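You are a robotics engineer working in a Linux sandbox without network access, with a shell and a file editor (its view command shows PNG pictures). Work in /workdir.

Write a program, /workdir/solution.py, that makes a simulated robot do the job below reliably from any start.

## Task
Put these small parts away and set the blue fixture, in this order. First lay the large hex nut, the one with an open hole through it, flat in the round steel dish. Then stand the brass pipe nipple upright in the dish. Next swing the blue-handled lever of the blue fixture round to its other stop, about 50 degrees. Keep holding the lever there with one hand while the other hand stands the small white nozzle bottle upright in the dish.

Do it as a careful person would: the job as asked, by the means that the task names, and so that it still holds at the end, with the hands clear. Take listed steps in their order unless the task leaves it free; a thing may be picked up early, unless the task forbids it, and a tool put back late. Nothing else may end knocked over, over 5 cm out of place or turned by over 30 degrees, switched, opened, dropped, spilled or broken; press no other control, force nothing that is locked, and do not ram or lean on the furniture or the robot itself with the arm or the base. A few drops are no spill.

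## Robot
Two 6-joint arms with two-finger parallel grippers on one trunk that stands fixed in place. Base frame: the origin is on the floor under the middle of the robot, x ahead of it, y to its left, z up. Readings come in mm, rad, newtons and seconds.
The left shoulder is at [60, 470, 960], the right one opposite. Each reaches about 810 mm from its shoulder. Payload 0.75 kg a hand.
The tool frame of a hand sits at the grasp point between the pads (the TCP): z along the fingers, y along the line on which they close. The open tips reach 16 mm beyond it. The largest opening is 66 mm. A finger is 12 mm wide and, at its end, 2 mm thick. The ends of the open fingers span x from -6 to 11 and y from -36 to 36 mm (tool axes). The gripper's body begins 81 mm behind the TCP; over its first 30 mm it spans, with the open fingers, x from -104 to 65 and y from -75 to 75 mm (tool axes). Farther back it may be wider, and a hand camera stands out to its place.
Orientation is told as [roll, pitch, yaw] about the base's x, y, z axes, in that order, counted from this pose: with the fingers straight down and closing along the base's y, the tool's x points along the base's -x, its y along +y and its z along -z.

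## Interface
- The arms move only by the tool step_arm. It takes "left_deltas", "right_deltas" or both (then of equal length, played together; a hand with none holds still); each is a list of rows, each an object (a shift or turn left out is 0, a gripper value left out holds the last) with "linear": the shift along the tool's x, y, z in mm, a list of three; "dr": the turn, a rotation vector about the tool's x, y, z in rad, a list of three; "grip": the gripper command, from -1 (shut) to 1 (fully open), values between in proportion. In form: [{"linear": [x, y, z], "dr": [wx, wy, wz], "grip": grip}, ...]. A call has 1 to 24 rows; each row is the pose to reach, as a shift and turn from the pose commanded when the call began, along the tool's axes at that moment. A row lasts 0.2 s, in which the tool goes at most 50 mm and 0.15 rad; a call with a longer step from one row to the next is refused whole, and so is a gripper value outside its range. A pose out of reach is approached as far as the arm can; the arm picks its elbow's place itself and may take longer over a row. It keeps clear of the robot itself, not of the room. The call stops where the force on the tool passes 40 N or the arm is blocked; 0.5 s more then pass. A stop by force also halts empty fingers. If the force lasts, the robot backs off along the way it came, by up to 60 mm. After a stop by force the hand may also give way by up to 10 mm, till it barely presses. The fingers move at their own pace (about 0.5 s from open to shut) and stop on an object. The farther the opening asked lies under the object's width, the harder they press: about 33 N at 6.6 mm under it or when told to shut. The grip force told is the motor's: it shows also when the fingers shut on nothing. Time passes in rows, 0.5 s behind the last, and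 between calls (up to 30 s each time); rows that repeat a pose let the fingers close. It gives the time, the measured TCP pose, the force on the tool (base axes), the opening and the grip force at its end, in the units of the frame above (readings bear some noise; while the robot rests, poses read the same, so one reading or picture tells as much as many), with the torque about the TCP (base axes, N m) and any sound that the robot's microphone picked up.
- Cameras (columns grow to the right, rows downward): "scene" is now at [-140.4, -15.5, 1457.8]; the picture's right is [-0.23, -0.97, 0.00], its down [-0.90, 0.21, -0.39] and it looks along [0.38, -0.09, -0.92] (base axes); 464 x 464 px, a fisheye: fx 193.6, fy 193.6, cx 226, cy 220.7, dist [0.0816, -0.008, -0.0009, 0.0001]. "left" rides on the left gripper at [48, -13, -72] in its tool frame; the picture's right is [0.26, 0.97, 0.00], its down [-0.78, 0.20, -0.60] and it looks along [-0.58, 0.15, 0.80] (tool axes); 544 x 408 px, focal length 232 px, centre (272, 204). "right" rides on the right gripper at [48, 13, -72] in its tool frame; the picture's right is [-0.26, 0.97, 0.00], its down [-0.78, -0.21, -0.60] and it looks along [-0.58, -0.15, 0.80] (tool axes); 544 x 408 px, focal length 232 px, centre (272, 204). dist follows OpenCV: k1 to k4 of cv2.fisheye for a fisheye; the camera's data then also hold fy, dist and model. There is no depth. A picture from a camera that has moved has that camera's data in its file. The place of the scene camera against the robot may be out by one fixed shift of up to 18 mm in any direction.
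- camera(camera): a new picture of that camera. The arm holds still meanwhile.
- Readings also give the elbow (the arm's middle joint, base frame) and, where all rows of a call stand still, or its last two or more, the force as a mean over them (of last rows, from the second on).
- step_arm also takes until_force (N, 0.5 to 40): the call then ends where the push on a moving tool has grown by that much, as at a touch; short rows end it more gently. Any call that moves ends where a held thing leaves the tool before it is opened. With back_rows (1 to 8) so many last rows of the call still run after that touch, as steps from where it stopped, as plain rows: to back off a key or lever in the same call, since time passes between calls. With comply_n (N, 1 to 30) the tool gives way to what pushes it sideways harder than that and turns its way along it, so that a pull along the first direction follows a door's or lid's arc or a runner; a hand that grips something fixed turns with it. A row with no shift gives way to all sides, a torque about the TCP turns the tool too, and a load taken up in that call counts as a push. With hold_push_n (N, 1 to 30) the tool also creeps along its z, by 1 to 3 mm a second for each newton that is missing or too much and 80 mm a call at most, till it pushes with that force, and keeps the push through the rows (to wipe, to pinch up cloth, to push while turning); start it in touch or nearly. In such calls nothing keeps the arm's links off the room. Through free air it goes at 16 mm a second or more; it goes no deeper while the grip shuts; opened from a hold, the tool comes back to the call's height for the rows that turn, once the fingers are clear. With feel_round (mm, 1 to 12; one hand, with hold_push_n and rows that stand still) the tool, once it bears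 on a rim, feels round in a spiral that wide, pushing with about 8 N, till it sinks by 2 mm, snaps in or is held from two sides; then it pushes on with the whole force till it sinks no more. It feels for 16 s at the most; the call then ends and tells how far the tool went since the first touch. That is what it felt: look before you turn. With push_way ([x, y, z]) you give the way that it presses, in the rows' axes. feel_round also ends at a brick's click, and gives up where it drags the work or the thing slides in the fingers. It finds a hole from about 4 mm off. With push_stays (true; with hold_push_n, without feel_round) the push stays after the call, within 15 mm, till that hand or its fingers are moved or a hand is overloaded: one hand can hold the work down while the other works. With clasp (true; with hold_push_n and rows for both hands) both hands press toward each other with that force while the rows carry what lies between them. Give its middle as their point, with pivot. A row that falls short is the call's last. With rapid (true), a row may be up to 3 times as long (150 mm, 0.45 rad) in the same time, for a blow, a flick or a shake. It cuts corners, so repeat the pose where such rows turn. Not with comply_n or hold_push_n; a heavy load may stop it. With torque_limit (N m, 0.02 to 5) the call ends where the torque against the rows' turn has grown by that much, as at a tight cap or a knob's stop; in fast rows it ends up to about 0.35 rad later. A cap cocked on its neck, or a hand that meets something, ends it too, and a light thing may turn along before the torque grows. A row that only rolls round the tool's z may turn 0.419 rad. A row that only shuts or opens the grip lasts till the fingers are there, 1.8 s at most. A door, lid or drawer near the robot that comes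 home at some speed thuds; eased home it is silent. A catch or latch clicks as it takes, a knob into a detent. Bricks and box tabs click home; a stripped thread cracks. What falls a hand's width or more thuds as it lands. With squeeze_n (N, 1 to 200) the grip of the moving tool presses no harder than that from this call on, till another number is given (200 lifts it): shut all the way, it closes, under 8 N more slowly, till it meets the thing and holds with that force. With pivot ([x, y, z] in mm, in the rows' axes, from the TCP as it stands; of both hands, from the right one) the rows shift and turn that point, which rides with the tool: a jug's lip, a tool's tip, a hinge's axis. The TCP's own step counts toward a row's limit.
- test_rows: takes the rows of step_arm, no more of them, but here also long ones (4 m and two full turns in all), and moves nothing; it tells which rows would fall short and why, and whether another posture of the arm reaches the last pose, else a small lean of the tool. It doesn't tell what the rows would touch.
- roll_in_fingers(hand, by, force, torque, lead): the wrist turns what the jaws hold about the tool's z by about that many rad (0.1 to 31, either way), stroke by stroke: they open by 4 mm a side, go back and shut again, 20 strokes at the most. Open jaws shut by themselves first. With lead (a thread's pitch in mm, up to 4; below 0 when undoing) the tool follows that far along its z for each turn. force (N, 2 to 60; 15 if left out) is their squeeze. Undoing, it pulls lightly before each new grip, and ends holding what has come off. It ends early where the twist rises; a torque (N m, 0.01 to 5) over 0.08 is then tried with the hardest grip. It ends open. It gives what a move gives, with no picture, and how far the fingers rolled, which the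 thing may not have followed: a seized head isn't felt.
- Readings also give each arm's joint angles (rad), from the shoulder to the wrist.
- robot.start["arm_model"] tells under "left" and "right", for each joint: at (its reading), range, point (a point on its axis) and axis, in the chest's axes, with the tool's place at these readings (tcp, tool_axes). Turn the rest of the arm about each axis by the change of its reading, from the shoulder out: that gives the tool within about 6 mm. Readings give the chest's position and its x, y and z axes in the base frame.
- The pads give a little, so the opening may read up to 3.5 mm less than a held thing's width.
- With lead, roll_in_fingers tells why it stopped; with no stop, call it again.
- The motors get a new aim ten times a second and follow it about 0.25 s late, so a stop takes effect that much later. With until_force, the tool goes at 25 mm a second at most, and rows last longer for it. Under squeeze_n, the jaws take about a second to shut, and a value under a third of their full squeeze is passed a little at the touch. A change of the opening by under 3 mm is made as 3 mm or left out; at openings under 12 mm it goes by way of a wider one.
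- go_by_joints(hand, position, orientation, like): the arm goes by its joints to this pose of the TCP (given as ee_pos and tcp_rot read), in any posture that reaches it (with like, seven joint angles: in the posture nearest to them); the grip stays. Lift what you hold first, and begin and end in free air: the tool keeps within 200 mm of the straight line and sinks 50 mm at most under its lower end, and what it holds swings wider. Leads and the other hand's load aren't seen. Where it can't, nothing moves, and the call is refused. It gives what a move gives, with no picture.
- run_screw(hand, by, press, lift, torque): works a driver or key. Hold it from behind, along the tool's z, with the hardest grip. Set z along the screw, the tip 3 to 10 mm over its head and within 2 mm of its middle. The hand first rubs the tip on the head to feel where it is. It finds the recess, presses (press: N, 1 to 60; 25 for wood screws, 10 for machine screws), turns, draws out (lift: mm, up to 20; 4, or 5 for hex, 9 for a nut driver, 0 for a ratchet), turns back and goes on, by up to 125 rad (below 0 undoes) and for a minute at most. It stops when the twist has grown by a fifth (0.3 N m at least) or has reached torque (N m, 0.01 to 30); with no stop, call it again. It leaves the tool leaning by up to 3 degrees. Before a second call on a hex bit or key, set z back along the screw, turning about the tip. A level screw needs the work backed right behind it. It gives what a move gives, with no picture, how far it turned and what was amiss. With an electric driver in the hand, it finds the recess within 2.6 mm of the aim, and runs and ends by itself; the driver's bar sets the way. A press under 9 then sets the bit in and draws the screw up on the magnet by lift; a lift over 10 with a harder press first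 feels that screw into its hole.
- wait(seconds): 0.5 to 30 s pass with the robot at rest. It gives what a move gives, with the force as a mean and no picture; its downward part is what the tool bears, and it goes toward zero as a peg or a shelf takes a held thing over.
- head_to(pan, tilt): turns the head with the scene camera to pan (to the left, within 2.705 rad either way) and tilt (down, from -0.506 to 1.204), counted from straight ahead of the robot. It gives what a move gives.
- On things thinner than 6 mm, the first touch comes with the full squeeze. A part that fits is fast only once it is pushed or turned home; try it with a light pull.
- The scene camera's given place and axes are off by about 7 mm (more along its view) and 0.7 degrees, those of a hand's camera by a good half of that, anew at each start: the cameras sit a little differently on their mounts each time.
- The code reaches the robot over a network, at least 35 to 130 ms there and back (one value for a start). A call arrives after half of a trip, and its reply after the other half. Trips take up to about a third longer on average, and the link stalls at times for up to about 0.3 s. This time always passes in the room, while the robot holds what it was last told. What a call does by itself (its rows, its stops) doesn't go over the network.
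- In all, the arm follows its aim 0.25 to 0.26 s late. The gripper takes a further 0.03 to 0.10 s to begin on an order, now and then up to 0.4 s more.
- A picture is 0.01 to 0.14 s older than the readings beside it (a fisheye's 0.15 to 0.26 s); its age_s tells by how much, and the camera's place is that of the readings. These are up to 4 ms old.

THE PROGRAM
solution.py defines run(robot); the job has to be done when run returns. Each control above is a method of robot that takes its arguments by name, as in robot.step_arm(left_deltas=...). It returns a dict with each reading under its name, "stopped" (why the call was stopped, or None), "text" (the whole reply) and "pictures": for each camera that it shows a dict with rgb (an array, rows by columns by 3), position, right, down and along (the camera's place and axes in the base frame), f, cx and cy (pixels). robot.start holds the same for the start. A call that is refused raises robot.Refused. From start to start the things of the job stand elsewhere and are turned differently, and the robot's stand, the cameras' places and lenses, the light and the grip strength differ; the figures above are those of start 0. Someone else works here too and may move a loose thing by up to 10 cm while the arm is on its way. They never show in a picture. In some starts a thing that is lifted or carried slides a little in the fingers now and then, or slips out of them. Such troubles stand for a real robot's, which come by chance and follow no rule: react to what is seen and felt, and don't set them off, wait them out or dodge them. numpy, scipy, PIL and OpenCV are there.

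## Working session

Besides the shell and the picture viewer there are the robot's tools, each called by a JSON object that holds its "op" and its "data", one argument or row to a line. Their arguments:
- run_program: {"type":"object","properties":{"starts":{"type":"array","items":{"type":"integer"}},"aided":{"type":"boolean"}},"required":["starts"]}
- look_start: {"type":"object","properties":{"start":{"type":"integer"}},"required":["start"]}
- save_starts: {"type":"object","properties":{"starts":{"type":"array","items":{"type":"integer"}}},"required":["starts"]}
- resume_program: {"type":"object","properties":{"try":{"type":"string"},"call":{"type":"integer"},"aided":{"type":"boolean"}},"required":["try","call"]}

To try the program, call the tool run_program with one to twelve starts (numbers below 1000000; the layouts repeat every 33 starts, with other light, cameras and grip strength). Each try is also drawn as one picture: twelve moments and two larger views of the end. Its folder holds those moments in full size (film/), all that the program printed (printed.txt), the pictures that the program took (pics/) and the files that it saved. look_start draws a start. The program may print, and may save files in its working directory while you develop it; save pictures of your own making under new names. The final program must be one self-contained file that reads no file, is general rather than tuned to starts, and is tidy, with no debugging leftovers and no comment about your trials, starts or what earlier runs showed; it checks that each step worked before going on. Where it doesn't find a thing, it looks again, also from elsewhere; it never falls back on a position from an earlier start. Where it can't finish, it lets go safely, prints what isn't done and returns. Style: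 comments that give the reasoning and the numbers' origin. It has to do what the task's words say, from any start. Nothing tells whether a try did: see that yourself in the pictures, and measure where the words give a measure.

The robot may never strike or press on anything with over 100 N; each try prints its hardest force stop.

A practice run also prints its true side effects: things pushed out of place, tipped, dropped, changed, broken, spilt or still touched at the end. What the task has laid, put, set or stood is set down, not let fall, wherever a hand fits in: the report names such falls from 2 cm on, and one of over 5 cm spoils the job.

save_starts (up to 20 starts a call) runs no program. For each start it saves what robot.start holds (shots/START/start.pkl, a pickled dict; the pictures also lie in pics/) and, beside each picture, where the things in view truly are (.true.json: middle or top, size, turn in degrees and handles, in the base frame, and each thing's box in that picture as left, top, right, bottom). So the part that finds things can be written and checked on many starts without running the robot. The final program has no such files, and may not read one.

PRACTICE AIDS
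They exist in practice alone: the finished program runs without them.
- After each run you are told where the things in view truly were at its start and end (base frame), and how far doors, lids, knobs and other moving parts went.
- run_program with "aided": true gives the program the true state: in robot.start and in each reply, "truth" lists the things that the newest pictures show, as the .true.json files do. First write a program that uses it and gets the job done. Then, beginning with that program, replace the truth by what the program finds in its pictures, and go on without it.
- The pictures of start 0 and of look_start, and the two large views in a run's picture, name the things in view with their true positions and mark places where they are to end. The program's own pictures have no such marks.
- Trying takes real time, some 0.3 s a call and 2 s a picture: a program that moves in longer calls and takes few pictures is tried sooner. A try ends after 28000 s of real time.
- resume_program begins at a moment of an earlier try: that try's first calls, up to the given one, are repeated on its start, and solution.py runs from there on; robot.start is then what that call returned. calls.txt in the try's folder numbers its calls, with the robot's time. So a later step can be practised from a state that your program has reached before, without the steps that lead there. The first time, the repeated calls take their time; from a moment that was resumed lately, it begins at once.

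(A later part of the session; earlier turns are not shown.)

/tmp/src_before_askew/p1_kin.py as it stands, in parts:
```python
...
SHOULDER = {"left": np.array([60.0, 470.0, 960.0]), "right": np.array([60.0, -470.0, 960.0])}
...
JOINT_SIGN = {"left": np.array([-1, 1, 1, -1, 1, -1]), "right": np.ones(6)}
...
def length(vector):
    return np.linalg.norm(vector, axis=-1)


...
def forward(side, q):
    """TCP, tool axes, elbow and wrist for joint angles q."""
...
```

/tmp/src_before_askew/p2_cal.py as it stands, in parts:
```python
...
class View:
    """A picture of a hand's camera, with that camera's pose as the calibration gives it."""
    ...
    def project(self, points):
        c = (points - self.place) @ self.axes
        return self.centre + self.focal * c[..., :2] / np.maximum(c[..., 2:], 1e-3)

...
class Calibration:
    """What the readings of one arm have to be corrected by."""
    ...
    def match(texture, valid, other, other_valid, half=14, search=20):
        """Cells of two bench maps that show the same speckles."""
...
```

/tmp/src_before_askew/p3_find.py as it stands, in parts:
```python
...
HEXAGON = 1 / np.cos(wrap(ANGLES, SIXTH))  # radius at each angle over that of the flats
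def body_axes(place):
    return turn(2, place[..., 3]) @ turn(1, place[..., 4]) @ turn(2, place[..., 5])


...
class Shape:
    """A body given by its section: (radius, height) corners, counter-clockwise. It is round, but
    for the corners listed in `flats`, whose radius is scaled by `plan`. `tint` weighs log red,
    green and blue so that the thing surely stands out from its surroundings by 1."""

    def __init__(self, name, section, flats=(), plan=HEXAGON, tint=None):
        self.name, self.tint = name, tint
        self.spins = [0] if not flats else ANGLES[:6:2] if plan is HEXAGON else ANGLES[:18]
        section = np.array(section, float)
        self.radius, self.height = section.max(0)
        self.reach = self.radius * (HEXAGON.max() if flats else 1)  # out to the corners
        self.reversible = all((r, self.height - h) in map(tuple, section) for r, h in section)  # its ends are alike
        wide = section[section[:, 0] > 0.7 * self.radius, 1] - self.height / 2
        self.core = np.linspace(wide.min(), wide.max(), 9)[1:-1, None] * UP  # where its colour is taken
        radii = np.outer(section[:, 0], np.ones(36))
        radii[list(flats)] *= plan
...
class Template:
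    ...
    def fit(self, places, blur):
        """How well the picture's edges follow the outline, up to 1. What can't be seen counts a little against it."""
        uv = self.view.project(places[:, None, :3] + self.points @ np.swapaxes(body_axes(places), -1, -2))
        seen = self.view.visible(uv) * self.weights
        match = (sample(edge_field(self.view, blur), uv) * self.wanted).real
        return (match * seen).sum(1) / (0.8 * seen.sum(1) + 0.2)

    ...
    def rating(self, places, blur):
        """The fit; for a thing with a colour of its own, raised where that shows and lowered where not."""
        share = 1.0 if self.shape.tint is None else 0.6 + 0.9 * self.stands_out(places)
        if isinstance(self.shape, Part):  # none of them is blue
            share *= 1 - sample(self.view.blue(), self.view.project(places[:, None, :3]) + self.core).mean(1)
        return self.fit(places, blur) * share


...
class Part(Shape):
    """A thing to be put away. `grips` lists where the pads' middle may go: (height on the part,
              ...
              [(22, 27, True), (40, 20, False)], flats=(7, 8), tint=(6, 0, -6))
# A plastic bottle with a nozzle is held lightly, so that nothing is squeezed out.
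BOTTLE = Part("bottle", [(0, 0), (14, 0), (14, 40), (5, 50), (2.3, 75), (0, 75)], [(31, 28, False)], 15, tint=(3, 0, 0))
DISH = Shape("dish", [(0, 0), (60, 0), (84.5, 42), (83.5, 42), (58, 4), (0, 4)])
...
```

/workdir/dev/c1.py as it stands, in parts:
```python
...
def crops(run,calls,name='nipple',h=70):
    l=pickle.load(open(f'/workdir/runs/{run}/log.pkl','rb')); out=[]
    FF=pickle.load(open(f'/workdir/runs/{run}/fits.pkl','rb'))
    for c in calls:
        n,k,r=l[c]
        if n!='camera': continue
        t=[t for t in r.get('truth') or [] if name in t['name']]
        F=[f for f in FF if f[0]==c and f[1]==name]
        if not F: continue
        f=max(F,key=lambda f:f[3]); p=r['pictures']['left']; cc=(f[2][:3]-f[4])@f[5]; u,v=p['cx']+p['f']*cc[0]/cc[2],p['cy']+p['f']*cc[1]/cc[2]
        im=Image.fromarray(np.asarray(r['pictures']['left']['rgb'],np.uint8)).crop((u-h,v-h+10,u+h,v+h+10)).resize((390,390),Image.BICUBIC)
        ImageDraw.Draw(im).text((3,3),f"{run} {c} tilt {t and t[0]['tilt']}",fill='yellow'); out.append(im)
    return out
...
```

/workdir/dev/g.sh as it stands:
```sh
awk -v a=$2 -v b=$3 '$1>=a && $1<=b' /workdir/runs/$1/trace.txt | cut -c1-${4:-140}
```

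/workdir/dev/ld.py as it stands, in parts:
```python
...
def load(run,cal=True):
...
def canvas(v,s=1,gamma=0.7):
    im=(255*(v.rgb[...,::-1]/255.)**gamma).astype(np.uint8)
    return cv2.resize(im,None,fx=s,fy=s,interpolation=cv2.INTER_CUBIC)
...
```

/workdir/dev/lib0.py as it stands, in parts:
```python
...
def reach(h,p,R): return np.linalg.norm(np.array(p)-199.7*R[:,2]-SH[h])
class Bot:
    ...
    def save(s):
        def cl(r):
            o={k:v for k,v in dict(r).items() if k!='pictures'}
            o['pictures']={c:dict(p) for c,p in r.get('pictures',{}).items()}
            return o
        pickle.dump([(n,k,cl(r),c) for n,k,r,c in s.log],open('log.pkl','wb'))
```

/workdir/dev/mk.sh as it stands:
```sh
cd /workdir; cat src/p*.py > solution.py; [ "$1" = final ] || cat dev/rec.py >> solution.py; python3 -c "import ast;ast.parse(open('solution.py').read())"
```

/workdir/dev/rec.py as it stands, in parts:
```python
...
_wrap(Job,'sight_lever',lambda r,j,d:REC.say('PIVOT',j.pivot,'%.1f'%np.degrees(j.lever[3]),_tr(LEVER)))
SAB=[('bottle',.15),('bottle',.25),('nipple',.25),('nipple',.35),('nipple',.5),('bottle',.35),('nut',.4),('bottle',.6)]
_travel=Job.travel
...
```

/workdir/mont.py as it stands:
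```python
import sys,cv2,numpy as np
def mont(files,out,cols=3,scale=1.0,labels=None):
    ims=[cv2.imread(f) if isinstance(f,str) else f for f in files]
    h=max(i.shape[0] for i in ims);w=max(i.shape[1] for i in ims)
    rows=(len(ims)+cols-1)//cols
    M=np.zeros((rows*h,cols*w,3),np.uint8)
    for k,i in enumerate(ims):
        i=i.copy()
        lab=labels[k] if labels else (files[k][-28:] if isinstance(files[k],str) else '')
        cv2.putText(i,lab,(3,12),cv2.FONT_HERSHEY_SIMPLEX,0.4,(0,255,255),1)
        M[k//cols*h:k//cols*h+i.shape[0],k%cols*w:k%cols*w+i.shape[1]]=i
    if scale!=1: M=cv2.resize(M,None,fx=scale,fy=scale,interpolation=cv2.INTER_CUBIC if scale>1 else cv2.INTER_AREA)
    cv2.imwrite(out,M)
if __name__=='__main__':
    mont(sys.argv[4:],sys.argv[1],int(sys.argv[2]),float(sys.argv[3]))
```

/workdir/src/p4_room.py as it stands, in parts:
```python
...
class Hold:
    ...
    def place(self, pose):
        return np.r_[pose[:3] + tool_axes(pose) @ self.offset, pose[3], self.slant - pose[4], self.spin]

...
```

```bash
cd /workdir; python3 - <<'E'
p='src/p3_find.py'; s=open(p).read()
s=s.replace('''    green and blue so that the thing surely stands out from its surroundings by 1."""

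    def __init__(self, name, section, flats=(), plan=HEXAGON, tint=None):
        self.name, self.tint = name, tint
''','''    green and blue so that the thing surely stands out from its surroundings by 1, and `gain`
    brings its ratings to the common scale."""

    def __init__(self, name, section, flats=(), plan=HEXAGON, tint=None, gain=1.0):
        self.name, self.tint, self.gain = name, tint, gain
''')
s=s.replace("        return self.fit(places, blur) * share\n","        return self.fit(places, blur) * share * self.shape.gain\n")
s=s.replace('''# A plastic bottle with a nozzle is held lightly, so that nothing is squeezed out.
BOTTLE = Part("bottle", [(0, 0), (14, 0), (14, 40), (5, 50), (2.3, 75), (0, 75)], [(31, 28, False)], 15, tint=(3, 0, 0))''',
'''# A plastic bottle with a nozzle is held lightly, so that nothing is squeezed out. Being white and
# smooth it has the plainest outline of all, so more is asked of a match.
BOTTLE = Part("bottle", [(0, 0), (14, 0), (14, 40), (5, 50), (2.3, 75), (0, 75)], [(31, 28, False)],
              squeeze=15, tint=(3, 0, 0), gain=0.7)''')
open(p,'w').write(s)
p='dev/rec.py'; s=open(p).read()
s=s.replace("SAB=[('bottle',.15)","SAB=[]\n_SAB=[('bottle',.15)")
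open(p,'w').write(s)
E
sh dev/mk.sh; awk 'length>120' src/p*.py | wc -l; awk 'length>130' src/p*.py | wc -l; python3 -m pyflakes --version; python3 -m flake8 --version
```

```text
23
5
python3.13: No module named pyflakes
python3.13: No module named flake8
```

{"op": "run_program", "data": {
  "starts": [200,201,202,203,204,205,206,207,208,209,210,211]
}}

```text
start 200: the program ran to its end; ended at 252 s after 146 calls; force stops 0; side effects: none; picture: runs/020_start200/film.png
truly, at the start (base frame, mm): steel sorting dish middle [385.0, 279.0, 901.0], turned -77.0 degrees; brass pipe nipple middle [550.0, 393.0, 903.0], turned 88.0 degrees; blue holding fixture swing arm middle [528.0, -358.0, 896.0], turned to 0.0 degrees (shut 0.0, open 50.0); thread lock bottle middle [340.0, -100.0, 1002.0], turned 90.0 degrees; impact driver middle [604.0, 601.0, 1031.0], turned -22.0 degrees; battery pack middle [613.0, 597.0, 901.0], turned -22.0 degrees
truly, at the end (base frame, mm): heavy hex nut middle [411.0, 294.0, 892.0], turned -116.0 degrees; steel sorting dish middle [385.0, 279.0, 901.0], turned -77.0 degrees; brass pipe nipple middle [389.0, 248.0, 907.0], turned 101.0 degrees; blue holding fixture swing arm middle [553.0, -297.0, 896.0], turned to 50.0 degrees (shut 0.0, open 50.0); thread lock bottle middle [361.0, 293.0, 921.0], turned 148.0 degrees; hammer middle [565.0, 80.0, 896.0], turned 94.0 degrees; impact driver middle [604.0, 601.0, 1031.0], turned -22.0 degrees; battery pack middle [613.0, 597.0, 901.0], turned -22.0 degrees; small combination spanner middle [820.0, 1.0, 899.0], turned 110.0 degrees
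truly, parts that move: blue holding fixture swing arm turns from 0 (shut) to 50 (open) degrees: 0 at the start, 0 to 50 on the way, 50 at the end; impact driver trigger slides from 0 (shut) to 6 (open) mm: -0 at the start, -0 to -0 on the way, -0 at the end; impact driver socket turns from 0 (shut) to 360 (open) degrees: 0 at the start, 0 to 0 on the way, 0 at the end; impact driver battery catch turns from 0 (shut) to 12 (open) degrees: -0 at the start, -0 to -0 on the way, -0 at the end
STOP 43 stopped in row 9 (left hand): the held thing left the tool; the comman
SETBACK 44 the nut slipped out of the fingers
The nut, the nipple and the bottle are in the dish, and the lever is at its other stop.
cpu 43 calls 147 t 251.9

start 201: the program ran to its end; ended at 293 s after 163 calls; force stops 0; side effects: far nipple tipped; picture: runs/020_start201/film.png
truly, at the start (base frame, mm): heavy hex nut middle [668.0, 322.0, 888.0], turned -28.0 degrees; steel sorting dish middle [361.0, 181.0, 901.0], turned 114.0 degrees; brass pipe nipple middle [667.0, 262.0, 903.0], turned -16.0 degrees; blue holding fixture swing arm middle [527.0, -458.0, 896.0], turned to 0.0 degrees (shut 0.0, open 50.0); thread lock bottle middle [340.0, -200.0, 1002.0], turned 90.0 degrees; impact driver middle [604.0, 501.0, 1031.0], turned -22.0 degrees; battery pack middle [613.0, 497.0, 901.0], turned -22.0 degrees; gearbox housing middle [577.0, 917.0, 1226.0], turned 90.0 degrees; impact driver socket middle [681.0, 470.0, 1105.0], turned to 0.0 degrees (shut 0.0, open 360.0)
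truly, at the end (base frame, mm): heavy hex nut middle [389.0, 189.0, 892.0], turned -38.0 degrees; steel sorting dish middle [360.0, 183.0, 901.0], turned 115.0 degrees; brass pipe nipple middle [353.0, 148.0, 907.0], turned -136.0 degrees; blue holding fixture swing arm middle [553.0, -397.0, 896.0], turned to 50.0 degrees (shut 0.0, open 50.0); thread lock bottle middle [339.0, 200.0, 921.0], turned 30.0 degrees; hammer middle [565.0, -20.0, 896.0], turned 94.0 degrees; pipe plug middle [654.0, 391.0, 894.0], turned -10.0 degrees; impact driver middle [604.0, 501.0, 1031.0], turned -22.0 degrees; small combination spanner middle [820.0, -99.0, 899.0], turned 110.0 degrees; battery pack middle [613.0, 497.0, 901.0], turned -22.0 degrees; impact driver socket middle [681.0, 470.0, 1105.0], turned to 0.0 degrees (shut 0.0, open 360.0); build record pad middle [870.0, -100.0, 888.0], turned 98.0 degrees
truly, parts that move: blue holding fixture swing arm turns from 0 (shut) to 50 (open) degrees: 0 at the start, 0 to 50 on the way, 50 at the end; impact driver socket turns from 0 (shut) to 360 (open) degrees: 0 at the start, 0 to 0 on the way, 0 at the end; impact driver trigger slides from 0 (shut) to 6 (open) mm: -0 at the start, -0 to -0 on the way, -0 at the end; impact driver battery catch turns from 0 (shut) to 12 (open) degrees: -0 at the start, -0 to -0 on the way, -0 at the end
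STOP 68 stopped in row 14 (left hand): the held thing left the tool; the comma
SETBACK 69 the nipple slipped out of the fingers
SETBACK 85 the fingers got no proper grip on the nipple
The nut, the nipple and the bottle are in the dish, and the lever is at its other stop.
cpu 59 calls 164 t 293.0

start 202: the program ran to its end; ended at 217 s after 129 calls; force stops 0; side effects: none; picture: runs/020_start202/film.png
truly, at the start (base frame, mm): heavy hex nut middle [539.0, 354.0, 888.0], turned 138.0 degrees; steel sorting dish middle [391.0, 417.0, 901.0], turned -14.0 degrees; brass pipe nipple middle [676.0, 434.0, 903.0], turned 123.0 degrees; blue holding fixture swing arm middle [527.0, -308.0, 896.0], turned to 0.0 degrees (shut 0.0, open 50.0); thread lock bottle middle [340.0, -50.0, 1002.0], turned 90.0 degrees; hammer middle [565.0, 130.0, 896.0], turned 94.0 degrees
truly, at the end (base frame, mm): heavy hex nut middle [410.0, 438.0, 892.0], turned 145.0 degrees; steel sorting dish middle [391.0, 417.0, 901.0], turned -14.0 degrees; brass pipe nipple middle [408.0, 384.0, 907.0], turned 91.0 degrees; blue holding fixture swing arm middle [553.0, -247.0, 896.0], turned to 50.0 degrees (shut 0.0, open 50.0); thread lock bottle middle [364.0, 420.0, 921.0], turned 125.0 degrees; hammer middle [565.0, 130.0, 896.0], turned 94.0 degrees; impact driver middle [604.0, 651.0, 1031.0], turned -22.0 degrees; pipe plug middle [654.0, 541.0, 894.0], turned -10.0 degrees; battery pack middle [613.0, 647.0, 901.0], turned -22.0 degrees; impact driver socket middle [681.0, 620.0, 1105.0], turned to 0.0 degrees (shut 0.0, open 360.0); small combination spanner middle [820.0, 51.0, 899.0], turned 110.0 degrees
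truly, parts that move: blue holding fixture swing arm turns from 0 (shut) to 50 (open) degrees: 0 at the start, 0 to 50 on the way, 50 at the end; impact driver trigger slides from 0 (shut) to 6 (open) mm: -0 at the start, -0 to -0 on the way, -0 at the end; impact driver socket turns from 0 (shut) to 360 (open) degrees: 0 at the start, 0 to 0 on the way, 0 at the end; impact driver battery catch turns from 0 (shut) to 12 (open) degrees: -0 at the start, -0 to -0 on the way, -0 at the end
The nut, the nipple and the bottle are in the dish, and the lever is at its other stop.
cpu 38 calls 130 t 217.2

start 203: the program ran to its end; ended at 228 s after 131 calls; force stops 0; side effects: none; picture: runs/020_start203/film.png
truly, at the start (base frame, mm): heavy hex nut middle [521.0, 286.0, 888.0], turned 71.0 degrees; steel sorting dish middle [369.0, 350.0, 901.0], turned -23.0 degrees; brass pipe nipple middle [774.0, 426.0, 903.0], turned -177.0 degrees; blue holding fixture swing arm middle [527.0, -358.0, 896.0], turned to 0.0 degrees (shut 0.0, open 50.0); thread lock bottle middle [340.0, -100.0, 1002.0], turned 90.0 degrees; hammer middle [565.0, 80.0, 896.0], turned 94.0 degrees
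truly, at the end (base frame, mm): heavy hex nut middle [394.0, 367.0, 892.0], turned 133.0 degrees; steel sorting dish middle [369.0, 350.0, 901.0], turned -23.0 degrees; brass pipe nipple middle [376.0, 320.0, 907.0], turned -162.0 degrees; blue holding fixture swing arm middle [553.0, -297.0, 896.0], turned to 50.0 degrees (shut 0.0, open 50.0); thread lock bottle middle [342.0, 361.0, 921.0], turned 120.0 degrees; hammer middle [565.0, 80.0, 896.0], turned 94.0 degrees; impact driver middle [604.0, 601.0, 1031.0], turned -22.0 degrees; impact driver trigger middle [634.0, 589.0, 1053.0], slid to -0.0 (shut 0.0, open 6.0); battery pack middle [613.0, 597.0, 901.0], turned -22.0 degrees; small combination spanner middle [820.0, 1.0, 899.0], turned 110.0 degrees
truly, parts that move: blue holding fixture swing arm turns from 0 (shut) to 50 (open) degrees: 0 at the start, 0 to 50 on the way, 50 at the end; impact driver trigger slides from 0 (shut) to 6 (open) mm: -0 at the start, -0 to -0 on the way, -0 at the end; impact driver socket turns from 0 (shut) to 360 (open) degrees: 0 at the start, 0 to 0 on the way, 0 at the end; impact driver battery catch turns from 0 (shut) to 12 (open) degrees: -0 at the start, -0 to -0 on the way, -0 at the end
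The nut, the nipple and the bottle are in the dish, and the lever is at its other stop.
cpu 38 calls 132 t 227.8

start 204: the program ran to its end; ended at 231 s after 131 calls; force stops 0; side effects: none; picture: runs/020_start204/film.png
truly, at the start (base frame, mm): steel sorting dish middle [406.0, 365.0, 901.0], turned -162.0 degrees; brass pipe nipple middle [747.0, 334.0, 903.0], turned 100.0 degrees; blue holding fixture swing arm middle [527.0, -358.0, 896.0], turned to 0.0 degrees (shut 0.0, open 50.0); thread lock bottle middle [340.0, -100.0, 1002.0], turned 90.0 degrees; impact driver middle [604.0, 601.0, 1031.0], turned -22.0 degrees; battery pack middle [613.0, 597.0, 901.0], turned -22.0 degrees
truly, at the end (base frame, mm): heavy hex nut middle [431.0, 386.0, 892.0], turned -159.0 degrees; steel sorting dish middle [406.0, 365.0, 901.0], turned -162.0 degrees; brass pipe nipple middle [401.0, 345.0, 907.0], turned 130.0 degrees; blue holding fixture swing arm middle [553.0, -297.0, 896.0], turned to 50.0 degrees (shut 0.0, open 50.0); thread lock bottle middle [383.0, 391.0, 921.0], turned 107.0 degrees; hammer middle [565.0, 80.0, 896.0], turned 94.0 degrees; impact driver middle [604.0, 601.0, 1031.0], turned -22.0 degrees; pipe plug middle [654.0, 491.0, 894.0], turned -10.0 degrees; battery pack middle [613.0, 597.0, 901.0], turned -22.0 degrees; small combination spanner middle [820.0, 1.0, 899.0], turned 110.0 degrees; build record pad middle [870.0, 0.0, 888.0], turned 98.0 degrees
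truly, parts that move: blue holding fixture swing arm turns from 0 (shut) to 50 (open) degrees: 0 at the start, 0 to 50 on the way, 50 at the end; impact driver trigger slides from 0 (shut) to 6 (open) mm: -0 at the start, -0 to -0 on the way, -0 at the end; impact driver socket turns from 0 (shut) to 360 (open) degrees: 0 at the start, 0 to 0 on the way, 0 at the end; impact driver battery catch turns from 0 (shut) to 12 (open) degrees: -0 at the start, -0 to -0 on the way, -0 at the end
The nut, the nipple and the bottle are in the dish, and the lever is at its other stop.
cpu 39 calls 132 t 230.3

start 205: the program ran to its end; ended at 231 s after 129 calls; force stops 0; side effects: none; picture: runs/020_start205/film.png
truly, at the start (base frame, mm): heavy hex nut middle [525.0, 343.0, 888.0], turned -152.0 degrees; steel sorting dish middle [359.0, 91.0, 901.0], turned -170.0 degrees; brass pipe nipple middle [726.0, 346.0, 903.0], turned -73.0 degrees; blue holding fixture swing arm middle [528.0, -458.0, 896.0], turned to 0.0 degrees (shut 0.0, open 50.0); thread lock bottle middle [340.0, -200.0, 1002.0], turned 90.0 degrees; impact driver middle [604.0, 501.0, 1031.0], turned -22.0 degrees; impact driver socket middle [681.0, 470.0, 1105.0], turned to 0.0 degrees (shut 0.0, open 360.0); battery pack middle [613.0, 497.0, 901.0], turned -22.0 degrees; pipe plug middle [654.0, 391.0, 894.0], turned -10.0 degrees
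truly, at the end (base frame, mm): heavy hex nut middle [387.0, 98.0, 892.0], turned -137.0 degrees; steel sorting dish middle [358.0, 95.0, 901.0], turned -168.0 degrees; brass pipe nipple middle [347.0, 60.0, 907.0], turned -174.0 degrees; blue holding fixture swing arm middle [554.0, -397.0, 896.0], turned to 50.0 degrees (shut 0.0, open 50.0); thread lock bottle middle [339.0, 117.0, 921.0], turned 33.0 degrees; hammer middle [565.0, -20.0, 896.0], turned 94.0 degrees; small combination spanner middle [820.0, -99.0, 899.0], turned 110.0 degrees; build record pad middle [870.0, -100.0, 888.0], turned 98.0 degrees
truly, parts that move: blue holding fixture swing arm turns from 0 (shut) to 50 (open) degrees: 0 at the start, 0 to 50 on the way, 50 at the end; impact driver socket turns from 0 (shut) to 360 (open) degrees: 0 at the start, 0 to 0 on the way, 0 at the end; impact driver trigger slides from 0 (shut) to 6 (open) mm: -0 at the start, -0 to -0 on the way, -0 at the end; impact driver battery catch turns from 0 (shut) to 12 (open) degrees: -0 at the start, -0 to -0 on the way, -0 at the end
The nut, the nipple and the bottle are in the dish, and the lever is at its other stop.
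cpu 40 calls 130 t 230.7

start 206: the program ran to its end; ended at 233 s after 131 calls; force stops 0; side effects: none; picture: runs/020_start206/film.png
truly, at the start (base frame, mm): heavy hex nut middle [508.0, 270.0, 888.0], turned 27.0 degrees; steel sorting dish middle [351.0, 220.0, 901.0], turned 168.0 degrees; brass pipe nipple middle [750.0, 387.0, 903.0], turned 174.0 degrees; blue holding fixture swing arm middle [527.0, -458.0, 896.0], turned to 0.0 degrees (shut 0.0, open 50.0); thread lock bottle middle [340.0, -200.0, 1002.0], turned 90.0 degrees; hammer middle [565.0, -20.0, 896.0], turned 94.0 degrees
truly, at the end (base frame, mm): heavy hex nut middle [380.0, 230.0, 892.0], turned 69.0 degrees; steel sorting dish middle [351.0, 220.0, 901.0], turned 168.0 degrees; brass pipe nipple middle [348.0, 189.0, 907.0], turned 176.0 degrees; blue holding fixture swing arm middle [553.0, -397.0, 896.0], turned to 50.0 degrees (shut 0.0, open 50.0); thread lock bottle middle [340.0, 234.0, 921.0], turned 51.0 degrees; hammer middle [565.0, -20.0, 896.0], turned 94.0 degrees; pipe plug middle [654.0, 391.0, 894.0], turned -10.0 degrees; impact driver middle [604.0, 501.0, 1031.0], turned -22.0 degrees; battery pack middle [613.0, 497.0, 901.0], turned -22.0 degrees; small combination spanner middle [820.0, -99.0, 899.0], turned 110.0 degrees; impact driver socket middle [681.0, 470.0, 1105.0], turned to 0.0 degrees (shut 0.0, open 360.0)
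truly, parts that move: blue holding fixture swing arm turns from 0 (shut) to 50 (open) degrees: 0 at the start, 0 to 50 on the way, 50 at the end; impact driver socket turns from 0 (shut) to 360 (open) degrees: 0 at the start, 0 to 0 on the way, 0 at the end; impact driver trigger slides from 0 (shut) to 6 (open) mm: -0 at the start, -0 to -0 on the way, -0 at the end; impact driver battery catch turns from 0 (shut) to 12 (open) degrees: -0 at the start, -0 to -0 on the way, -0 at the end
The nut, the nipple and the bottle are in the dish, and the lever is at its other stop.
cpu 39 calls 132 t 232.8

start 207: the program ran to its end; ended at 219 s after 129 calls; force stops 0; side effects: none; picture: runs/020_start207/film.png
truly, at the start (base frame, mm): heavy hex nut middle [640.0, 375.0, 888.0], turned 153.0 degrees; steel sorting dish middle [377.0, 272.0, 901.0], turned -166.0 degrees; brass pipe nipple middle [558.0, 461.0, 903.0], turned -110.0 degrees; blue holding fixture swing arm middle [528.0, -358.0, 896.0], turned to 0.0 degrees (shut 0.0, open 50.0); thread lock bottle middle [340.0, -100.0, 1002.0], turned 90.0 degrees; impact driver middle [604.0, 601.0, 1031.0], turned -22.0 degrees; battery pack middle [613.0, 597.0, 901.0], turned -22.0 degrees; impact driver socket middle [681.0, 570.0, 1105.0], turned to 0.0 degrees (shut 0.0, open 360.0)
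truly, at the end (base frame, mm): heavy hex nut middle [404.0, 286.0, 892.0], turned -177.0 degrees; steel sorting dish middle [377.0, 272.0, 901.0], turned -166.0 degrees; brass pipe nipple middle [379.0, 240.0, 907.0], turned -157.0 degrees; blue holding fixture swing arm middle [553.0, -297.0, 896.0], turned to 50.0 degrees (shut 0.0, open 50.0); thread lock bottle middle [352.0, 287.0, 921.0], turned 148.0 degrees; hammer middle [565.0, 80.0, 896.0], turned 94.0 degrees; pipe plug middle [654.0, 491.0, 894.0], turned -10.0 degrees; impact driver middle [604.0, 601.0, 1031.0], turned -22.0 degrees; small combination spanner middle [820.0, 1.0, 899.0], turned 110.0 degrees; battery pack middle [613.0, 597.0, 901.0], turned -22.0 degrees; impact driver socket middle [681.0, 570.0, 1105.0], turned to 0.0 degrees (shut 0.0, open 360.0); build record pad middle [870.0, 0.0, 888.0], turned 98.0 degrees
truly, parts that move: blue holding fixture swing arm turns from 0 (shut) to 50 (open) degrees: 0 at the start, 0 to 50 on the way, 50 at the end; impact driver socket turns from 0 (shut) to 360 (open) degrees: 0 at the start, 0 to 0 on the way, 0 at the end; impact driver trigger slides from 0 (shut) to 6 (open) mm: -0 at the start, -0 to -0 on the way, -0 at the end; impact driver battery catch turns from 0 (shut) to 12 (open) degrees: -0 at the start, -0 to -0 on the way, -0 at the end
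The nut, the nipple and the bottle are in the dish, and the lever is at its other stop.
cpu 39 calls 130 t 219.3

start 208: the program ran to its end; ended at 221 s after 129 calls; force stops 0; side effects: none; picture: runs/020_start208/film.png
truly, at the start (base frame, mm): heavy hex nut middle [515.0, 305.0, 888.0], turned 95.0 degrees; steel sorting dish middle [365.0, 242.0, 901.0], turned 16.0 degrees; brass pipe nipple middle [574.0, 461.0, 903.0], turned -96.0 degrees; blue holding fixture swing arm middle [527.0, -358.0, 896.0], turned to 0.0 degrees (shut 0.0, open 50.0); thread lock bottle middle [340.0, -100.0, 1002.0], turned 90.0 degrees; hammer middle [565.0, 80.0, 896.0], turned 94.0 degrees
truly, at the end (base frame, mm): heavy hex nut middle [392.0, 255.0, 892.0], turned 103.0 degrees; steel sorting dish middle [365.0, 242.0, 901.0], turned 16.0 degrees; brass pipe nipple middle [362.0, 208.0, 907.0], turned -144.0 degrees; blue holding fixture swing arm middle [553.0, -297.0, 896.0], turned to 50.0 degrees (shut 0.0, open 50.0); thread lock bottle middle [339.0, 259.0, 921.0], turned 145.0 degrees; hammer middle [565.0, 80.0, 896.0], turned 94.0 degrees; pipe plug middle [654.0, 491.0, 894.0], turned -10.0 degrees; small combination spanner middle [820.0, 1.0, 899.0], turned 110.0 degrees; impact driver middle [604.0, 601.0, 1031.0], turned -22.0 degrees; battery pack middle [613.0, 597.0, 901.0], turned -22.0 degrees; build record pad middle [870.0, 0.0, 888.0], turned 98.0 degrees
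truly, parts that move: blue holding fixture swing arm turns from 0 (shut) to 50 (open) degrees: 0 at the start, 0 to 50 on the way, 50 at the end; impact driver socket turns from 0 (shut) to 360 (open) degrees: 0 at the start, 0 to 0 on the way, 0 at the end; impact driver trigger slides from 0 (shut) to 6 (open) mm: -0 at the start, -0 to -0 on the way, -0 at the end; impact driver battery catch turns from 0 (shut) to 12 (open) degrees: -0 at the start, -0 to -0 on the way, -0 at the end
The nut, the nipple and the bottle are in the dish, and the lever is at its other stop.
cpu 37 calls 130 t 220.7

start 209: the program ran to its end; ended at 165 s after 92 calls; force stops 0; side effects: none; picture: runs/020_start209/film.png
truly, at the start (base frame, mm): heavy hex nut middle [563.0, 384.0, 888.0], turned -125.0 degrees; steel sorting dish middle [365.0, 101.0, 901.0], turned -92.0 degrees; brass pipe nipple middle [741.0, 315.0, 903.0], turned -10.0 degrees; blue holding fixture swing arm middle [527.0, -408.0, 896.0], turned to 0.0 degrees (shut 0.0, open 50.0); thread lock bottle middle [340.0, -150.0, 1002.0], turned 90.0 degrees; hammer middle [565.0, 30.0, 896.0], turned 94.0 degrees
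truly, at the end (base frame, mm): heavy hex nut middle [393.0, 104.0, 892.0], turned -124.0 degrees; steel sorting dish middle [365.0, 101.0, 901.0], turned -92.0 degrees; brass pipe nipple middle [822.0, 277.0, 903.0], turned -11.0 degrees; blue holding fixture swing arm middle [527.0, -408.0, 896.0], turned to 0.0 degrees (shut 0.0, open 50.0); thread lock bottle middle [340.0, -150.0, 1002.0], turned 90.0 degrees; hammer middle [565.0, 30.0, 896.0], turned 94.0 degrees; impact driver socket middle [681.0, 520.0, 1105.0], turned to 0.0 degrees (shut 0.0, open 360.0); battery pack middle [613.0, 547.0, 901.0], turned -22.0 degrees; impact driver middle [604.0, 551.0, 1031.0], turned -22.0 degrees; stubby screwdriver middle [920.0, 30.0, 912.0], turned 100.0 degrees; small combination spanner middle [820.0, -49.0, 899.0], turned 110.0 degrees; rugged tablet middle [1065.0, 222.0, 889.0], turned 144.0 degrees; build record pad middle [870.0, -50.0, 888.0], turned 98.0 degrees
truly, parts that move: blue holding fixture swing arm turns from 0 (shut) to 50 (open) degrees: 0 at the start, 0 to 0 on the way, 0 at the end; impact driver socket turns from 0 (shut) to 360 (open) degrees: 0 at the start, 0 to 0 on the way, 0 at the end; impact driver trigger slides from 0 (shut) to 6 (open) mm: -0 at the start, -0 to -0 on the way, -0 at the end; impact driver battery catch turns from 0 (shut) to 12 (open) degrees: -0 at the start, -0 to -0 on the way, -0 at the end
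SETBACK 63 the nipple is not where it was
SETBACK 70 the hand can't get at the nipple
SETBACK 74 the hand can't get at the nipple
SETBACK 78 the hand can't get at the nipple
SETBACK 82 the hand can't get at the nipple
SETBACK 86 the hand can't get at the nipple
SETBACK 90 the hand can't get at the nipple
SETBACK 92 the hand can't get at the nipple
Stopped: the hand can't get at the nipple. Not done: standing the nipple in the dish, swinging the lever, standing the bottle in the dish, leaving the lever at its stop.
cpu 49 calls 93 t 165.4

start 210: the program ran to its end; ended at 246 s after 142 calls; force stops 0; side effects: none; picture: runs/020_start210/film.png
truly, at the start (base frame, mm): heavy hex nut middle [706.0, 205.0, 888.0], turned -166.0 degrees; steel sorting dish middle [473.0, 253.0, 901.0], turned 99.0 degrees; brass pipe nipple middle [774.0, 453.0, 903.0], turned -76.0 degrees; blue holding fixture swing arm middle [527.0, -458.0, 896.0], turned to 0.0 degrees (shut 0.0, open 50.0); thread lock bottle middle [340.0, -200.0, 1002.0], turned 90.0 degrees; impact driver middle [604.0, 501.0, 1031.0], turned -22.0 degrees; gearbox housing middle [577.0, 917.0, 1226.0], turned 90.0 degrees; hammer middle [565.0, -20.0, 896.0], turned 94.0 degrees; battery pack middle [613.0, 497.0, 901.0], turned -22.0 degrees; impact driver socket middle [681.0, 470.0, 1105.0], turned to 0.0 degrees (shut 0.0, open 360.0)
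truly, at the end (base frame, mm): heavy hex nut middle [504.0, 272.0, 892.0], turned -100.0 degrees; steel sorting dish middle [472.0, 253.0, 901.0], turned 99.0 degrees; brass pipe nipple middle [471.0, 221.0, 907.0], turned -94.0 degrees; blue holding fixture swing arm middle [553.0, -397.0, 896.0], turned to 50.0 degrees (shut 0.0, open 50.0); thread lock bottle middle [450.0, 263.0, 921.0], turned 68.0 degrees; hammer middle [565.0, -20.0, 896.0], turned 94.0 degrees; impact driver middle [604.0, 501.0, 1031.0], turned -22.0 degrees; battery pack middle [613.0, 497.0, 901.0], turned -22.0 degrees; impact driver socket middle [681.0, 470.0, 1105.0], turned to 0.0 degrees (shut 0.0, open 360.0); small combination spanner middle [820.0, -99.0, 899.0], turned 110.0 degrees
truly, parts that move: blue holding fixture swing arm turns from 0 (shut) to 50 (open) degrees: 0 at the start, 0 to 50 on the way, 50 at the end; impact driver socket turns from 0 (shut) to 360 (open) degrees: 0 at the start, 0 to 0 on the way, 0 at the end; impact driver trigger slides from 0 (shut) to 6 (open) mm: -0 at the start, -0 to -0 on the way, -0 at the end; impact driver battery catch turns from 0 (shut) to 12 (open) degrees: -0 at the start, -0 to -0 on the way, -0 at the end
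SETBACK 37 the nut is not where it was
The nut, the nipple and the bottle are in the dish, and the lever is at its other stop.
cpu 41 calls 143 t 245.4

start 211: the program ran to its end; ended at 222 s after 132 calls; force stops 0; side effects: none; picture: runs/020_start211/film.png
truly, at the start (base frame, mm): heavy hex nut middle [543.0, 348.0, 888.0], turned 27.0 degrees; steel sorting dish middle [377.0, 177.0, 901.0], turned 6.0 degrees; brass pipe nipple middle [797.0, 445.0, 903.0], turned -109.0 degrees; blue holding fixture swing arm middle [527.0, -308.0, 896.0], turned to 0.0 degrees (shut 0.0, open 50.0); thread lock bottle middle [340.0, -50.0, 1002.0], turned 90.0 degrees; hammer middle [565.0, 130.0, 896.0], turned 94.0 degrees
truly, at the end (base frame, mm): heavy hex nut middle [408.0, 187.0, 892.0], turned -26.0 degrees; steel sorting dish middle [377.0, 177.0, 901.0], turned 6.0 degrees; brass pipe nipple middle [363.0, 160.0, 907.0], turned -128.0 degrees; blue holding fixture swing arm middle [553.0, -247.0, 896.0], turned to 50.0 degrees (shut 0.0, open 50.0); thread lock bottle middle [351.0, 200.0, 921.0], turned 104.0 degrees; hammer middle [565.0, 130.0, 896.0], turned 94.0 degrees; small combination spanner middle [820.0, 51.0, 899.0], turned 110.0 degrees
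truly, parts that move: blue holding fixture swing arm turns from 0 (shut) to 50 (open) degrees: 0 at the start, 0 to 50 on the way, 50 at the end; impact driver trigger slides from 0 (shut) to 6 (open) mm: -0 at the start, -0 to -0 on the way, -0 at the end; impact driver socket turns from 0 (shut) to 360 (open) degrees: 0 at the start, 0 to 0 on the way, 0 at the end; impact driver battery catch turns from 0 (shut) to 12 (open) degrees: -0 at the start, -0 to -0 on the way, -0 at the end
The nut, the nipple and the bottle are in the dish, and the lever is at its other stop.
cpu 38 calls 133 t 221.7
```

```bash
cd /workdir; cat > dev/k4.py <<'E'
exec(open('/workdir/dev/ld.py').read())
R=[]
for f in sorted(glob.glob('runs/01[4-9]_*/log.pkl')+glob.glob('runs/02*/log.pkl')):
    log=pickle.load(open(f,'rb'))
    for i,(n,k,r) in enumerate(log):
        if n=='step_arm':
            for h in('left','right'):
                if h+'_deltas' in k:
                    q=np.array(r[h+'_joint angles'])[[0,1,3,4,5,6]]*JOINT_SIGN[h]
                    R.append((h=='left',length(forward(h,q)[3]-SHOULDER[h]),length(np.array(r[h+'_force'])),'force' in (r['stopped'] or '')))
R=np.array(R); np.save('/tmp/reach.npy',R)
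for h in(1,0):
  for a in (500,540,560,570,580,585,590,594,598,602):
    b={500:540,540:560,560:570,570:580,580:585,585:590}.get(a,a+4); m=R[(R[:,0]==h)&(R[:,1]>=a)&(R[:,1]<b)]
    if len(m): print(h,a,len(m),'med %.0f max %.0f stops %d'%(np.median(m[:,2]),m[:,2].max(),m[:,3].sum()))
print([ (j['range']) for j in log[0][2]['arm_model']['left']['joints']] if 'joints' in log[0][2]['arm_model']['left'] else log[0][2]['arm_model']['left'])
E
python3 dev/k4.py; sh dev/g.sh 020_start209 60 72 150; echo; sh dev/g.sh 020_start201 64 104 150 | grep -v "move\|push"
```

```text
1 500 687 med 11 max 29 stops 0
1 540 716 med 19 max 32 stops 0
1 560 372 med 24 max 35 stops 0
1 570 107 med 28 max 37 stops 0
1 580 17 med 31 max 37 stops 0
1 585 7 med 33 max 38 stops 1
1 590 6 med 16 max 33 stops 2
1 594 6 med 34 max 35 stops 3
1 598 3 med 30 max 35 stops 0
1 602 2 med 17 max 18 stops 0
0 500 779 med 20 max 39 stops 0
0 540 60 med 25 max 37 stops 1
0 560 24 med 24 max 40 stops 1
0 570 62 med 27 max 31 stops 0
{'at': [1.04301, 0.20804, 0.0, 1.09519, 0.00052, 1.84935, 1.04179], 'range': [[-3.05433, 3.05433], [-1.81514, 1.22173], [0.0, 0.0], [0.03491, 3.10669], [-3.05433, 3.05433], [-1.8326, 2.19911], [-3.05433, 3.05433]], 'point': [[60.0, 470.0, -48.0], [60.0, 470.0, 0.0], [60.0, 470.0, 0.0], [120.6, 366.1, 281.2], [217.7, 199.5, 334.1], [266.3, 116.2, 360.5], [265.7, 117.1, 255.8]], 'axis': [[0.0, 0.0, -1.0], [0.8639, 0.5036, 0.0], [0.0, 0.0, 0.0], [0.8639, 0.5036, 0.0], [-0.4857, 0.8332, -0.2643], [0.864, 0.5035, -0.0004], [0.0059, -0.0093, 0.9999]], 'slides': [False, False, False, False, False, False, False], 'tcp': [265.2, 118.0, 160.8], 'tool_axes': [[-1.0, 0.0006, 0.0051], [0.0006, 1.0, 0.0093], [-0.0051, 0.0093, -0.9999]]}
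60 t116   grip left 51 -> 51.0 0.1
61 t116   track nipple 0.49/0.73 [740.6 327.9 901.0 | 0 0 21] d [ 0.4 -0.  -0.1] 
62 t118   move [708.6 333.1 943.2 | -9 40] err [ 0.3 -1.6  0.2] w 51.0
63 t118   track nipple 0.03/0.02 [740.3 327.9 901.3 | 0 0 22] d [-0.3 -0.   0.4] 
63 t118 SETBACK the nipple is not where it was
65 t120   grip left 51 -> 51.0 0.1
67 t124   move [671.5 342.4 1004.1 | -12 34] err [0.4 6.1 2.8] w 51.0
68 t124 look_at [740.6 327.9 901. ] [672.0 348.5 1006.9 | -12 35]
68 t124   match nipple upright 0.61 [823.0 290.4 900.7 | 0 0 17] 
69 t128   move [675.8 233.5 1002.0 | 21 57] err [-2.2 -5.6  2.5] w 51.0
70 t128 look_at [823.  290.4 900.7] [673.6 227.9 1004.5 | 21 57]
70 t128   find nipple 0.43/0.65 [823.8 292.0 900.2 | 0 0 18] d [ 0.8  1.6 -0.5] 
70 t128 GRASP nipple [823.8 292.0 900.2 | 0 0 18] None
70 t128 SETBACK the hand can't get at the nipple
72 t132   grip left 51 -> 51.0 0.2

64 t117   track nipple 0.39/0.59 [660.5 248.4 901.4 | 0 0 13] d [-0.5  0.2  0.4] 
64 t117   settle left True [-0.2 -1.4  0.3] lead [  0.6 -24.3   3.2 -11.3  -8.2  -3.1]
65 t119   grip left 0 -> 26.0 28.0
67 t121   measure_hold nipple 0.35/0.52 [653.7 253.1 917.1 | -17 2 29] d [ 0.5 -1.4 -0.7] 
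67 t121   hold [3.1 1.1 8.1] slant 29.5 tilt 27.9
68 t125 STOP stopped in row 14 (left hand): the held thing left the tool; the commanded pose is now the measured one
69 t126   grip left 0 -> 0.0 22.5
69 t126 SETBACK the nipple slipped out of the fingers
71 t128   grip left 50 -> 49.8 0.0
73 t131 look_at [462.1 243.  893.3] [440.1 252.3 1028.5 | -29 13]
73 t131   match nipple upright 0.21 [582.1 115.3 902.7 | 0 0 48] 
73 t131   match nipple lying 0.29 [586.8 112.8 894.0 | 142 90 0] 
75 t138 look_at [383.8 287.3 893.3] [361.6 298.7 1022.0 | -29 13]
75 t138   match nipple upright 0.29 [367.7 288.2 902.8 | 0 0 17] 
75 t138   match nipple lying 0.54 [383.1 286.1 893.0 | 160 90 0] 
77 t147 look_at [383.1 286.1 893. ] [345.5 357.9 988.2 | -65 41]
77 t147   find nipple 0.37/0.55 [383.9 286.0 892.6 | 161 93 0] d [ 0.8 -0.1 -0.5] 
77 t147 GRASP nipple [383.9 286.0 892.6 | 161 93 0] ('[365.3 295.0 900.2 | -53 46]', 20, 'open 66 cost 15.0', 'disp 8.7')
79 t152   grip left 66 -> 65.8 0.1
80 t152   track nipple 0.35/0.53 [384.3 285.6 892.5 | 161 93 0] d [ 0.3 -0.3 -0.1] 
82 t154   track nipple 0.41/0.62 [384.1 285.6 892.3 | 159 91 0] d [-0.2 -0.1 -0.1] 
84 t157   track nipple 0.45/0.63 [384.0 285.6 892.5 | 158 91 0] d [-0.1  0.1  0.2] 
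84 t157   settle left True [-0.7 -0.4  0.4] lead [ 2.   3.3 -0.6  5.5  3.8 -2.9]
85 t159   grip left 0 -> 35.8 28.0
85 t159 SETBACK the fingers got no proper grip on the nipple
87 t161   grip left 50 -> 49.8 0.1
90 t167 look_at [384.  285.6 892.5] [363.8 299.8 1014.0 | -29 11]
90 t167   match nipple upright 0.26 [341.7 90.8 903.5 | 0 0 4] 
90 t167   match nipple lying 0.63 [381.3 281.9 892.4 | 159 90 0] 
90 t167 GRASP nipple [381.3 281.9 892.4 | 159 90 0] ('[363.0 291.7 900.8 | -55 46]', 20, 'open 66 cost 14.9', 'disp 6.3')
92 t178   grip left 66 -> 65.8 0.1
93 t178   track nipple 0.38/0.57 [381.1 282.2 893.2 | 161 90 0] d [-0.2  0.3  0.8] 
95 t181   track nipple 0.39/0.58 [381.7 282.1 892.9 | 160 90 0] d [ 0.6 -0.1 -0.4] 
97 t183   track nipple 0.47/0.66 [382.0 282.1 892.5 | 159 90 0] d [ 0.2  0.  -0.4] 
97 t183   settle left True [-0.9  0.1 -0.8] lead [  2.6   3.3  -5.2  21.3   7.8 -18.9]
98 t185   grip left 0 -> 19.3 27.6
100 t187   measure_hold nipple 0.15/0.23 [373.7 286.7 908.8 | -55 -87 176] d [-1.6 -2.4  0.2] 
100 t187   hold [-5.8  8.2 18.7] slant -44.6 tilt 45.4
103 t196   measure_hold nipple 0.28/0.17 [346.2 141.5 954.9 | 11 3 172] d [ 0.2 -4.  -0.8] 
103 t196   hold [-5.8  8.2 18.7] slant -44.6 tilt -44.3
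103 t196   track dish 0.54/0.54 [351.6 172.1 900.1 | 0 0 0] d [-0.4 -1.1 -0.3] 
```

```bash
cd /workdir; cat dev/c1.py; cat > dev/k5.py <<'E'
exec(open('/workdir/dev/ld.py').read())
ims=[];lab=[]
for a in sys.argv[2:]:
    if ':' in a:
        run,a=a.split(':'); run=run.replace('_','_start'); log=pickle.load(open(f'/workdir/runs/{run}/log.pkl','rb')); fits=pickle.load(open(f'/workdir/runs/{run}/fits.pkl','rb'))
    c=int(a); h,p=list(log[c][2]['pictures'].items())[0]; v=View(p,Calibration(h),66)
    call,name,place,rating,v.place,v.axes=max([f for f in fits if f[0]==c and f[1]=='nipple'],key=lambda f:f[3])
    uv=v.project(place[:3]); hh=232/((place[:3]-v.place)@v.axes[:,2])*34; size=400; s=size/(2*hh)
    M=np.array([[s,0,size/2-s*uv[0]],[0,s,size/2-s*uv[1]]]); im=cv2.warpAffine(canvas(v),M,(size,size),flags=cv2.INTER_CUBIC)
    u=(v.project(place[:3]+30*body_axes(place)[:,2])-uv)*s+size/2; cv2.circle(im,tuple(map(int,u)),4,(0,0,255),-1)
    ims.append(im); lab.append(run+':'+a)
mont(ims,'v/a.png',int(sys.argv[1]),1.0,lab)
E
grep "track nipple" runs/020_start201/trace.txt | cut -c1-80; grep "track nipple" runs/019_start54/trace.txt | cut -c1-80
```

```text
import pickle,numpy as np,sys
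from PIL import Image,ImageDraw
def crops(run,calls,name='nipple',h=70):
    l=pickle.load(open(f'/workdir/runs/{run}/log.pkl','rb')); out=[]
    FF=pickle.load(open(f'/workdir/runs/{run}/fits.pkl','rb'))
    for c in calls:
        n,k,r=l[c]
        if n!='camera': continue
        t=[t for t in r.get('truth') or [] if name in t['name']]
        F=[f for f in FF if f[0]==c and f[1]==name]
        if not F: continue
        f=max(F,key=lambda f:f[3]); p=r['pictures']['left']; cc=(f[2][:3]-f[4])@f[5]; u,v=p['cx']+p['f']*cc[0]/cc[2],p['cy']+p['f']*cc[1]/cc[2]
        im=Image.fromarray(np.asarray(r['pictures']['left']['rgb'],np.uint8)).crop((u-h,v-h+10,u+h,v+h+10)).resize((390,390),Image.BICUBIC)
        ImageDraw.Draw(im).text((3,3),f"{run} {c} tilt {t and t[0]['tilt']}",fill='yellow'); out.append(im)
    return out
a=[]
for s in sys.argv[1:]:
    run,cs=s.split(':'); a+=crops(run,[int(c) for c in cs.split(',')])
m=Image.new('RGB',(4*390,(len(a)+3)//4*390))
for k,i in enumerate(a): m.paste(i,((k%4)*390,(k//4)*390))
m.save('/workdir/v/a.png')
60 t112   track nipple 0.40/0.59 [661.2 247.8 901.2 | 0 0 13] d [ 1.6 -0.6 -2. ]
62 t115   track nipple 0.39/0.59 [661.0 248.2 901.0 | 0 0 14] d [-0.2  0.4 -0.1]
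64 t117   track nipple 0.39/0.59 [660.5 248.4 901.4 | 0 0 13] d [-0.5  0.2  0.4]
80 t152   track nipple 0.35/0.53 [384.3 285.6 892.5 | 161 93 0] d [ 0.3 -0.3 -0.
82 t154   track nipple 0.41/0.62 [384.1 285.6 892.3 | 159 91 0] d [-0.2 -0.1 -0.
84 t157   track nipple 0.45/0.63 [384.0 285.6 892.5 | 158 91 0] d [-0.1  0.1  0.
93 t178   track nipple 0.38/0.57 [381.1 282.2 893.2 | 161 90 0] d [-0.2  0.3  0.
95 t181   track nipple 0.39/0.58 [381.7 282.1 892.9 | 160 90 0] d [ 0.6 -0.1 -0.
97 t183   track nipple 0.47/0.66 [382.0 282.1 892.5 | 159 90 0] d [ 0.2  0.  -0.
114 t214   track nipple 0.29/0.38 [340.7 142.9 914.0 | 11 0 171] d [-1.2  1.5 -0
158 t287   track nipple 0.30/0.44 [339.1 146.7 914.4 | 11 0 172] d [-0.5  1.8  0
60 t112   track nipple 0.45/0.67 [741.3 360.9 904.2 | 0 0 25] d [-0.7  0.3  0.3]
62 t114   track nipple 0.50/0.74 [740.9 361.0 904.7 | 0 0 20] d [-0.3  0.1  0.5]
64 t116   track nipple 0.45/0.68 [741.4 360.9 904.8 | 0 0 18] d [ 0.5 -0.   0.1]
82 t162   track nipple 0.42/0.62 [591.3 286.5 894.4 | -9 86 0] d [-0.4 -0.5  0.2
84 t164   track nipple 0.36/0.54 [591.3 286.7 894.5 | -9 85 0] d [-0.   0.2  0.1
86 t166   track nipple 0.42/0.63 [591.7 286.8 894.4 | -10 85 0] d [ 0.5  0.1 -0.
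112 t233   track nipple 0.45/0.68 [533.0 419.0 894.1 | 150 91 0] d [ 1.2 -1.2  0
114 t234   track nipple 0.45/0.67 [531.9 419.5 894.3 | 150 90 0] d [-1.   0.5  0
116 t237   track nipple 0.56/0.61 [531.3 419.6 894.2 | 150 89 0] d [-0.7  0.1 -0
133 t271   track nipple 0.42/0.63 [361.6 186.5 909.5 | 48 0 179] d [0.1 0.4 0.2]
175 t338   track nipple 0.44/0.66 [361.9 186.6 909.2 | 48 0 179] d [ 0.2 -0.2 -0
```

```bash
cd /workdir; python3 dev/k5.py 4 020_201:62 64 84 97 114 019_54:62 64 86 116 133 019_58:$(grep "track nipple" runs/019_start58/trace.txt | awk '$1>91{print $1}' | sed -n 3p) 019_57:$(grep "track nipple" runs/019_start57/trace.txt | awk '$1>78{print $1}' | sed -n 3p)
```

```text
(no output)
```

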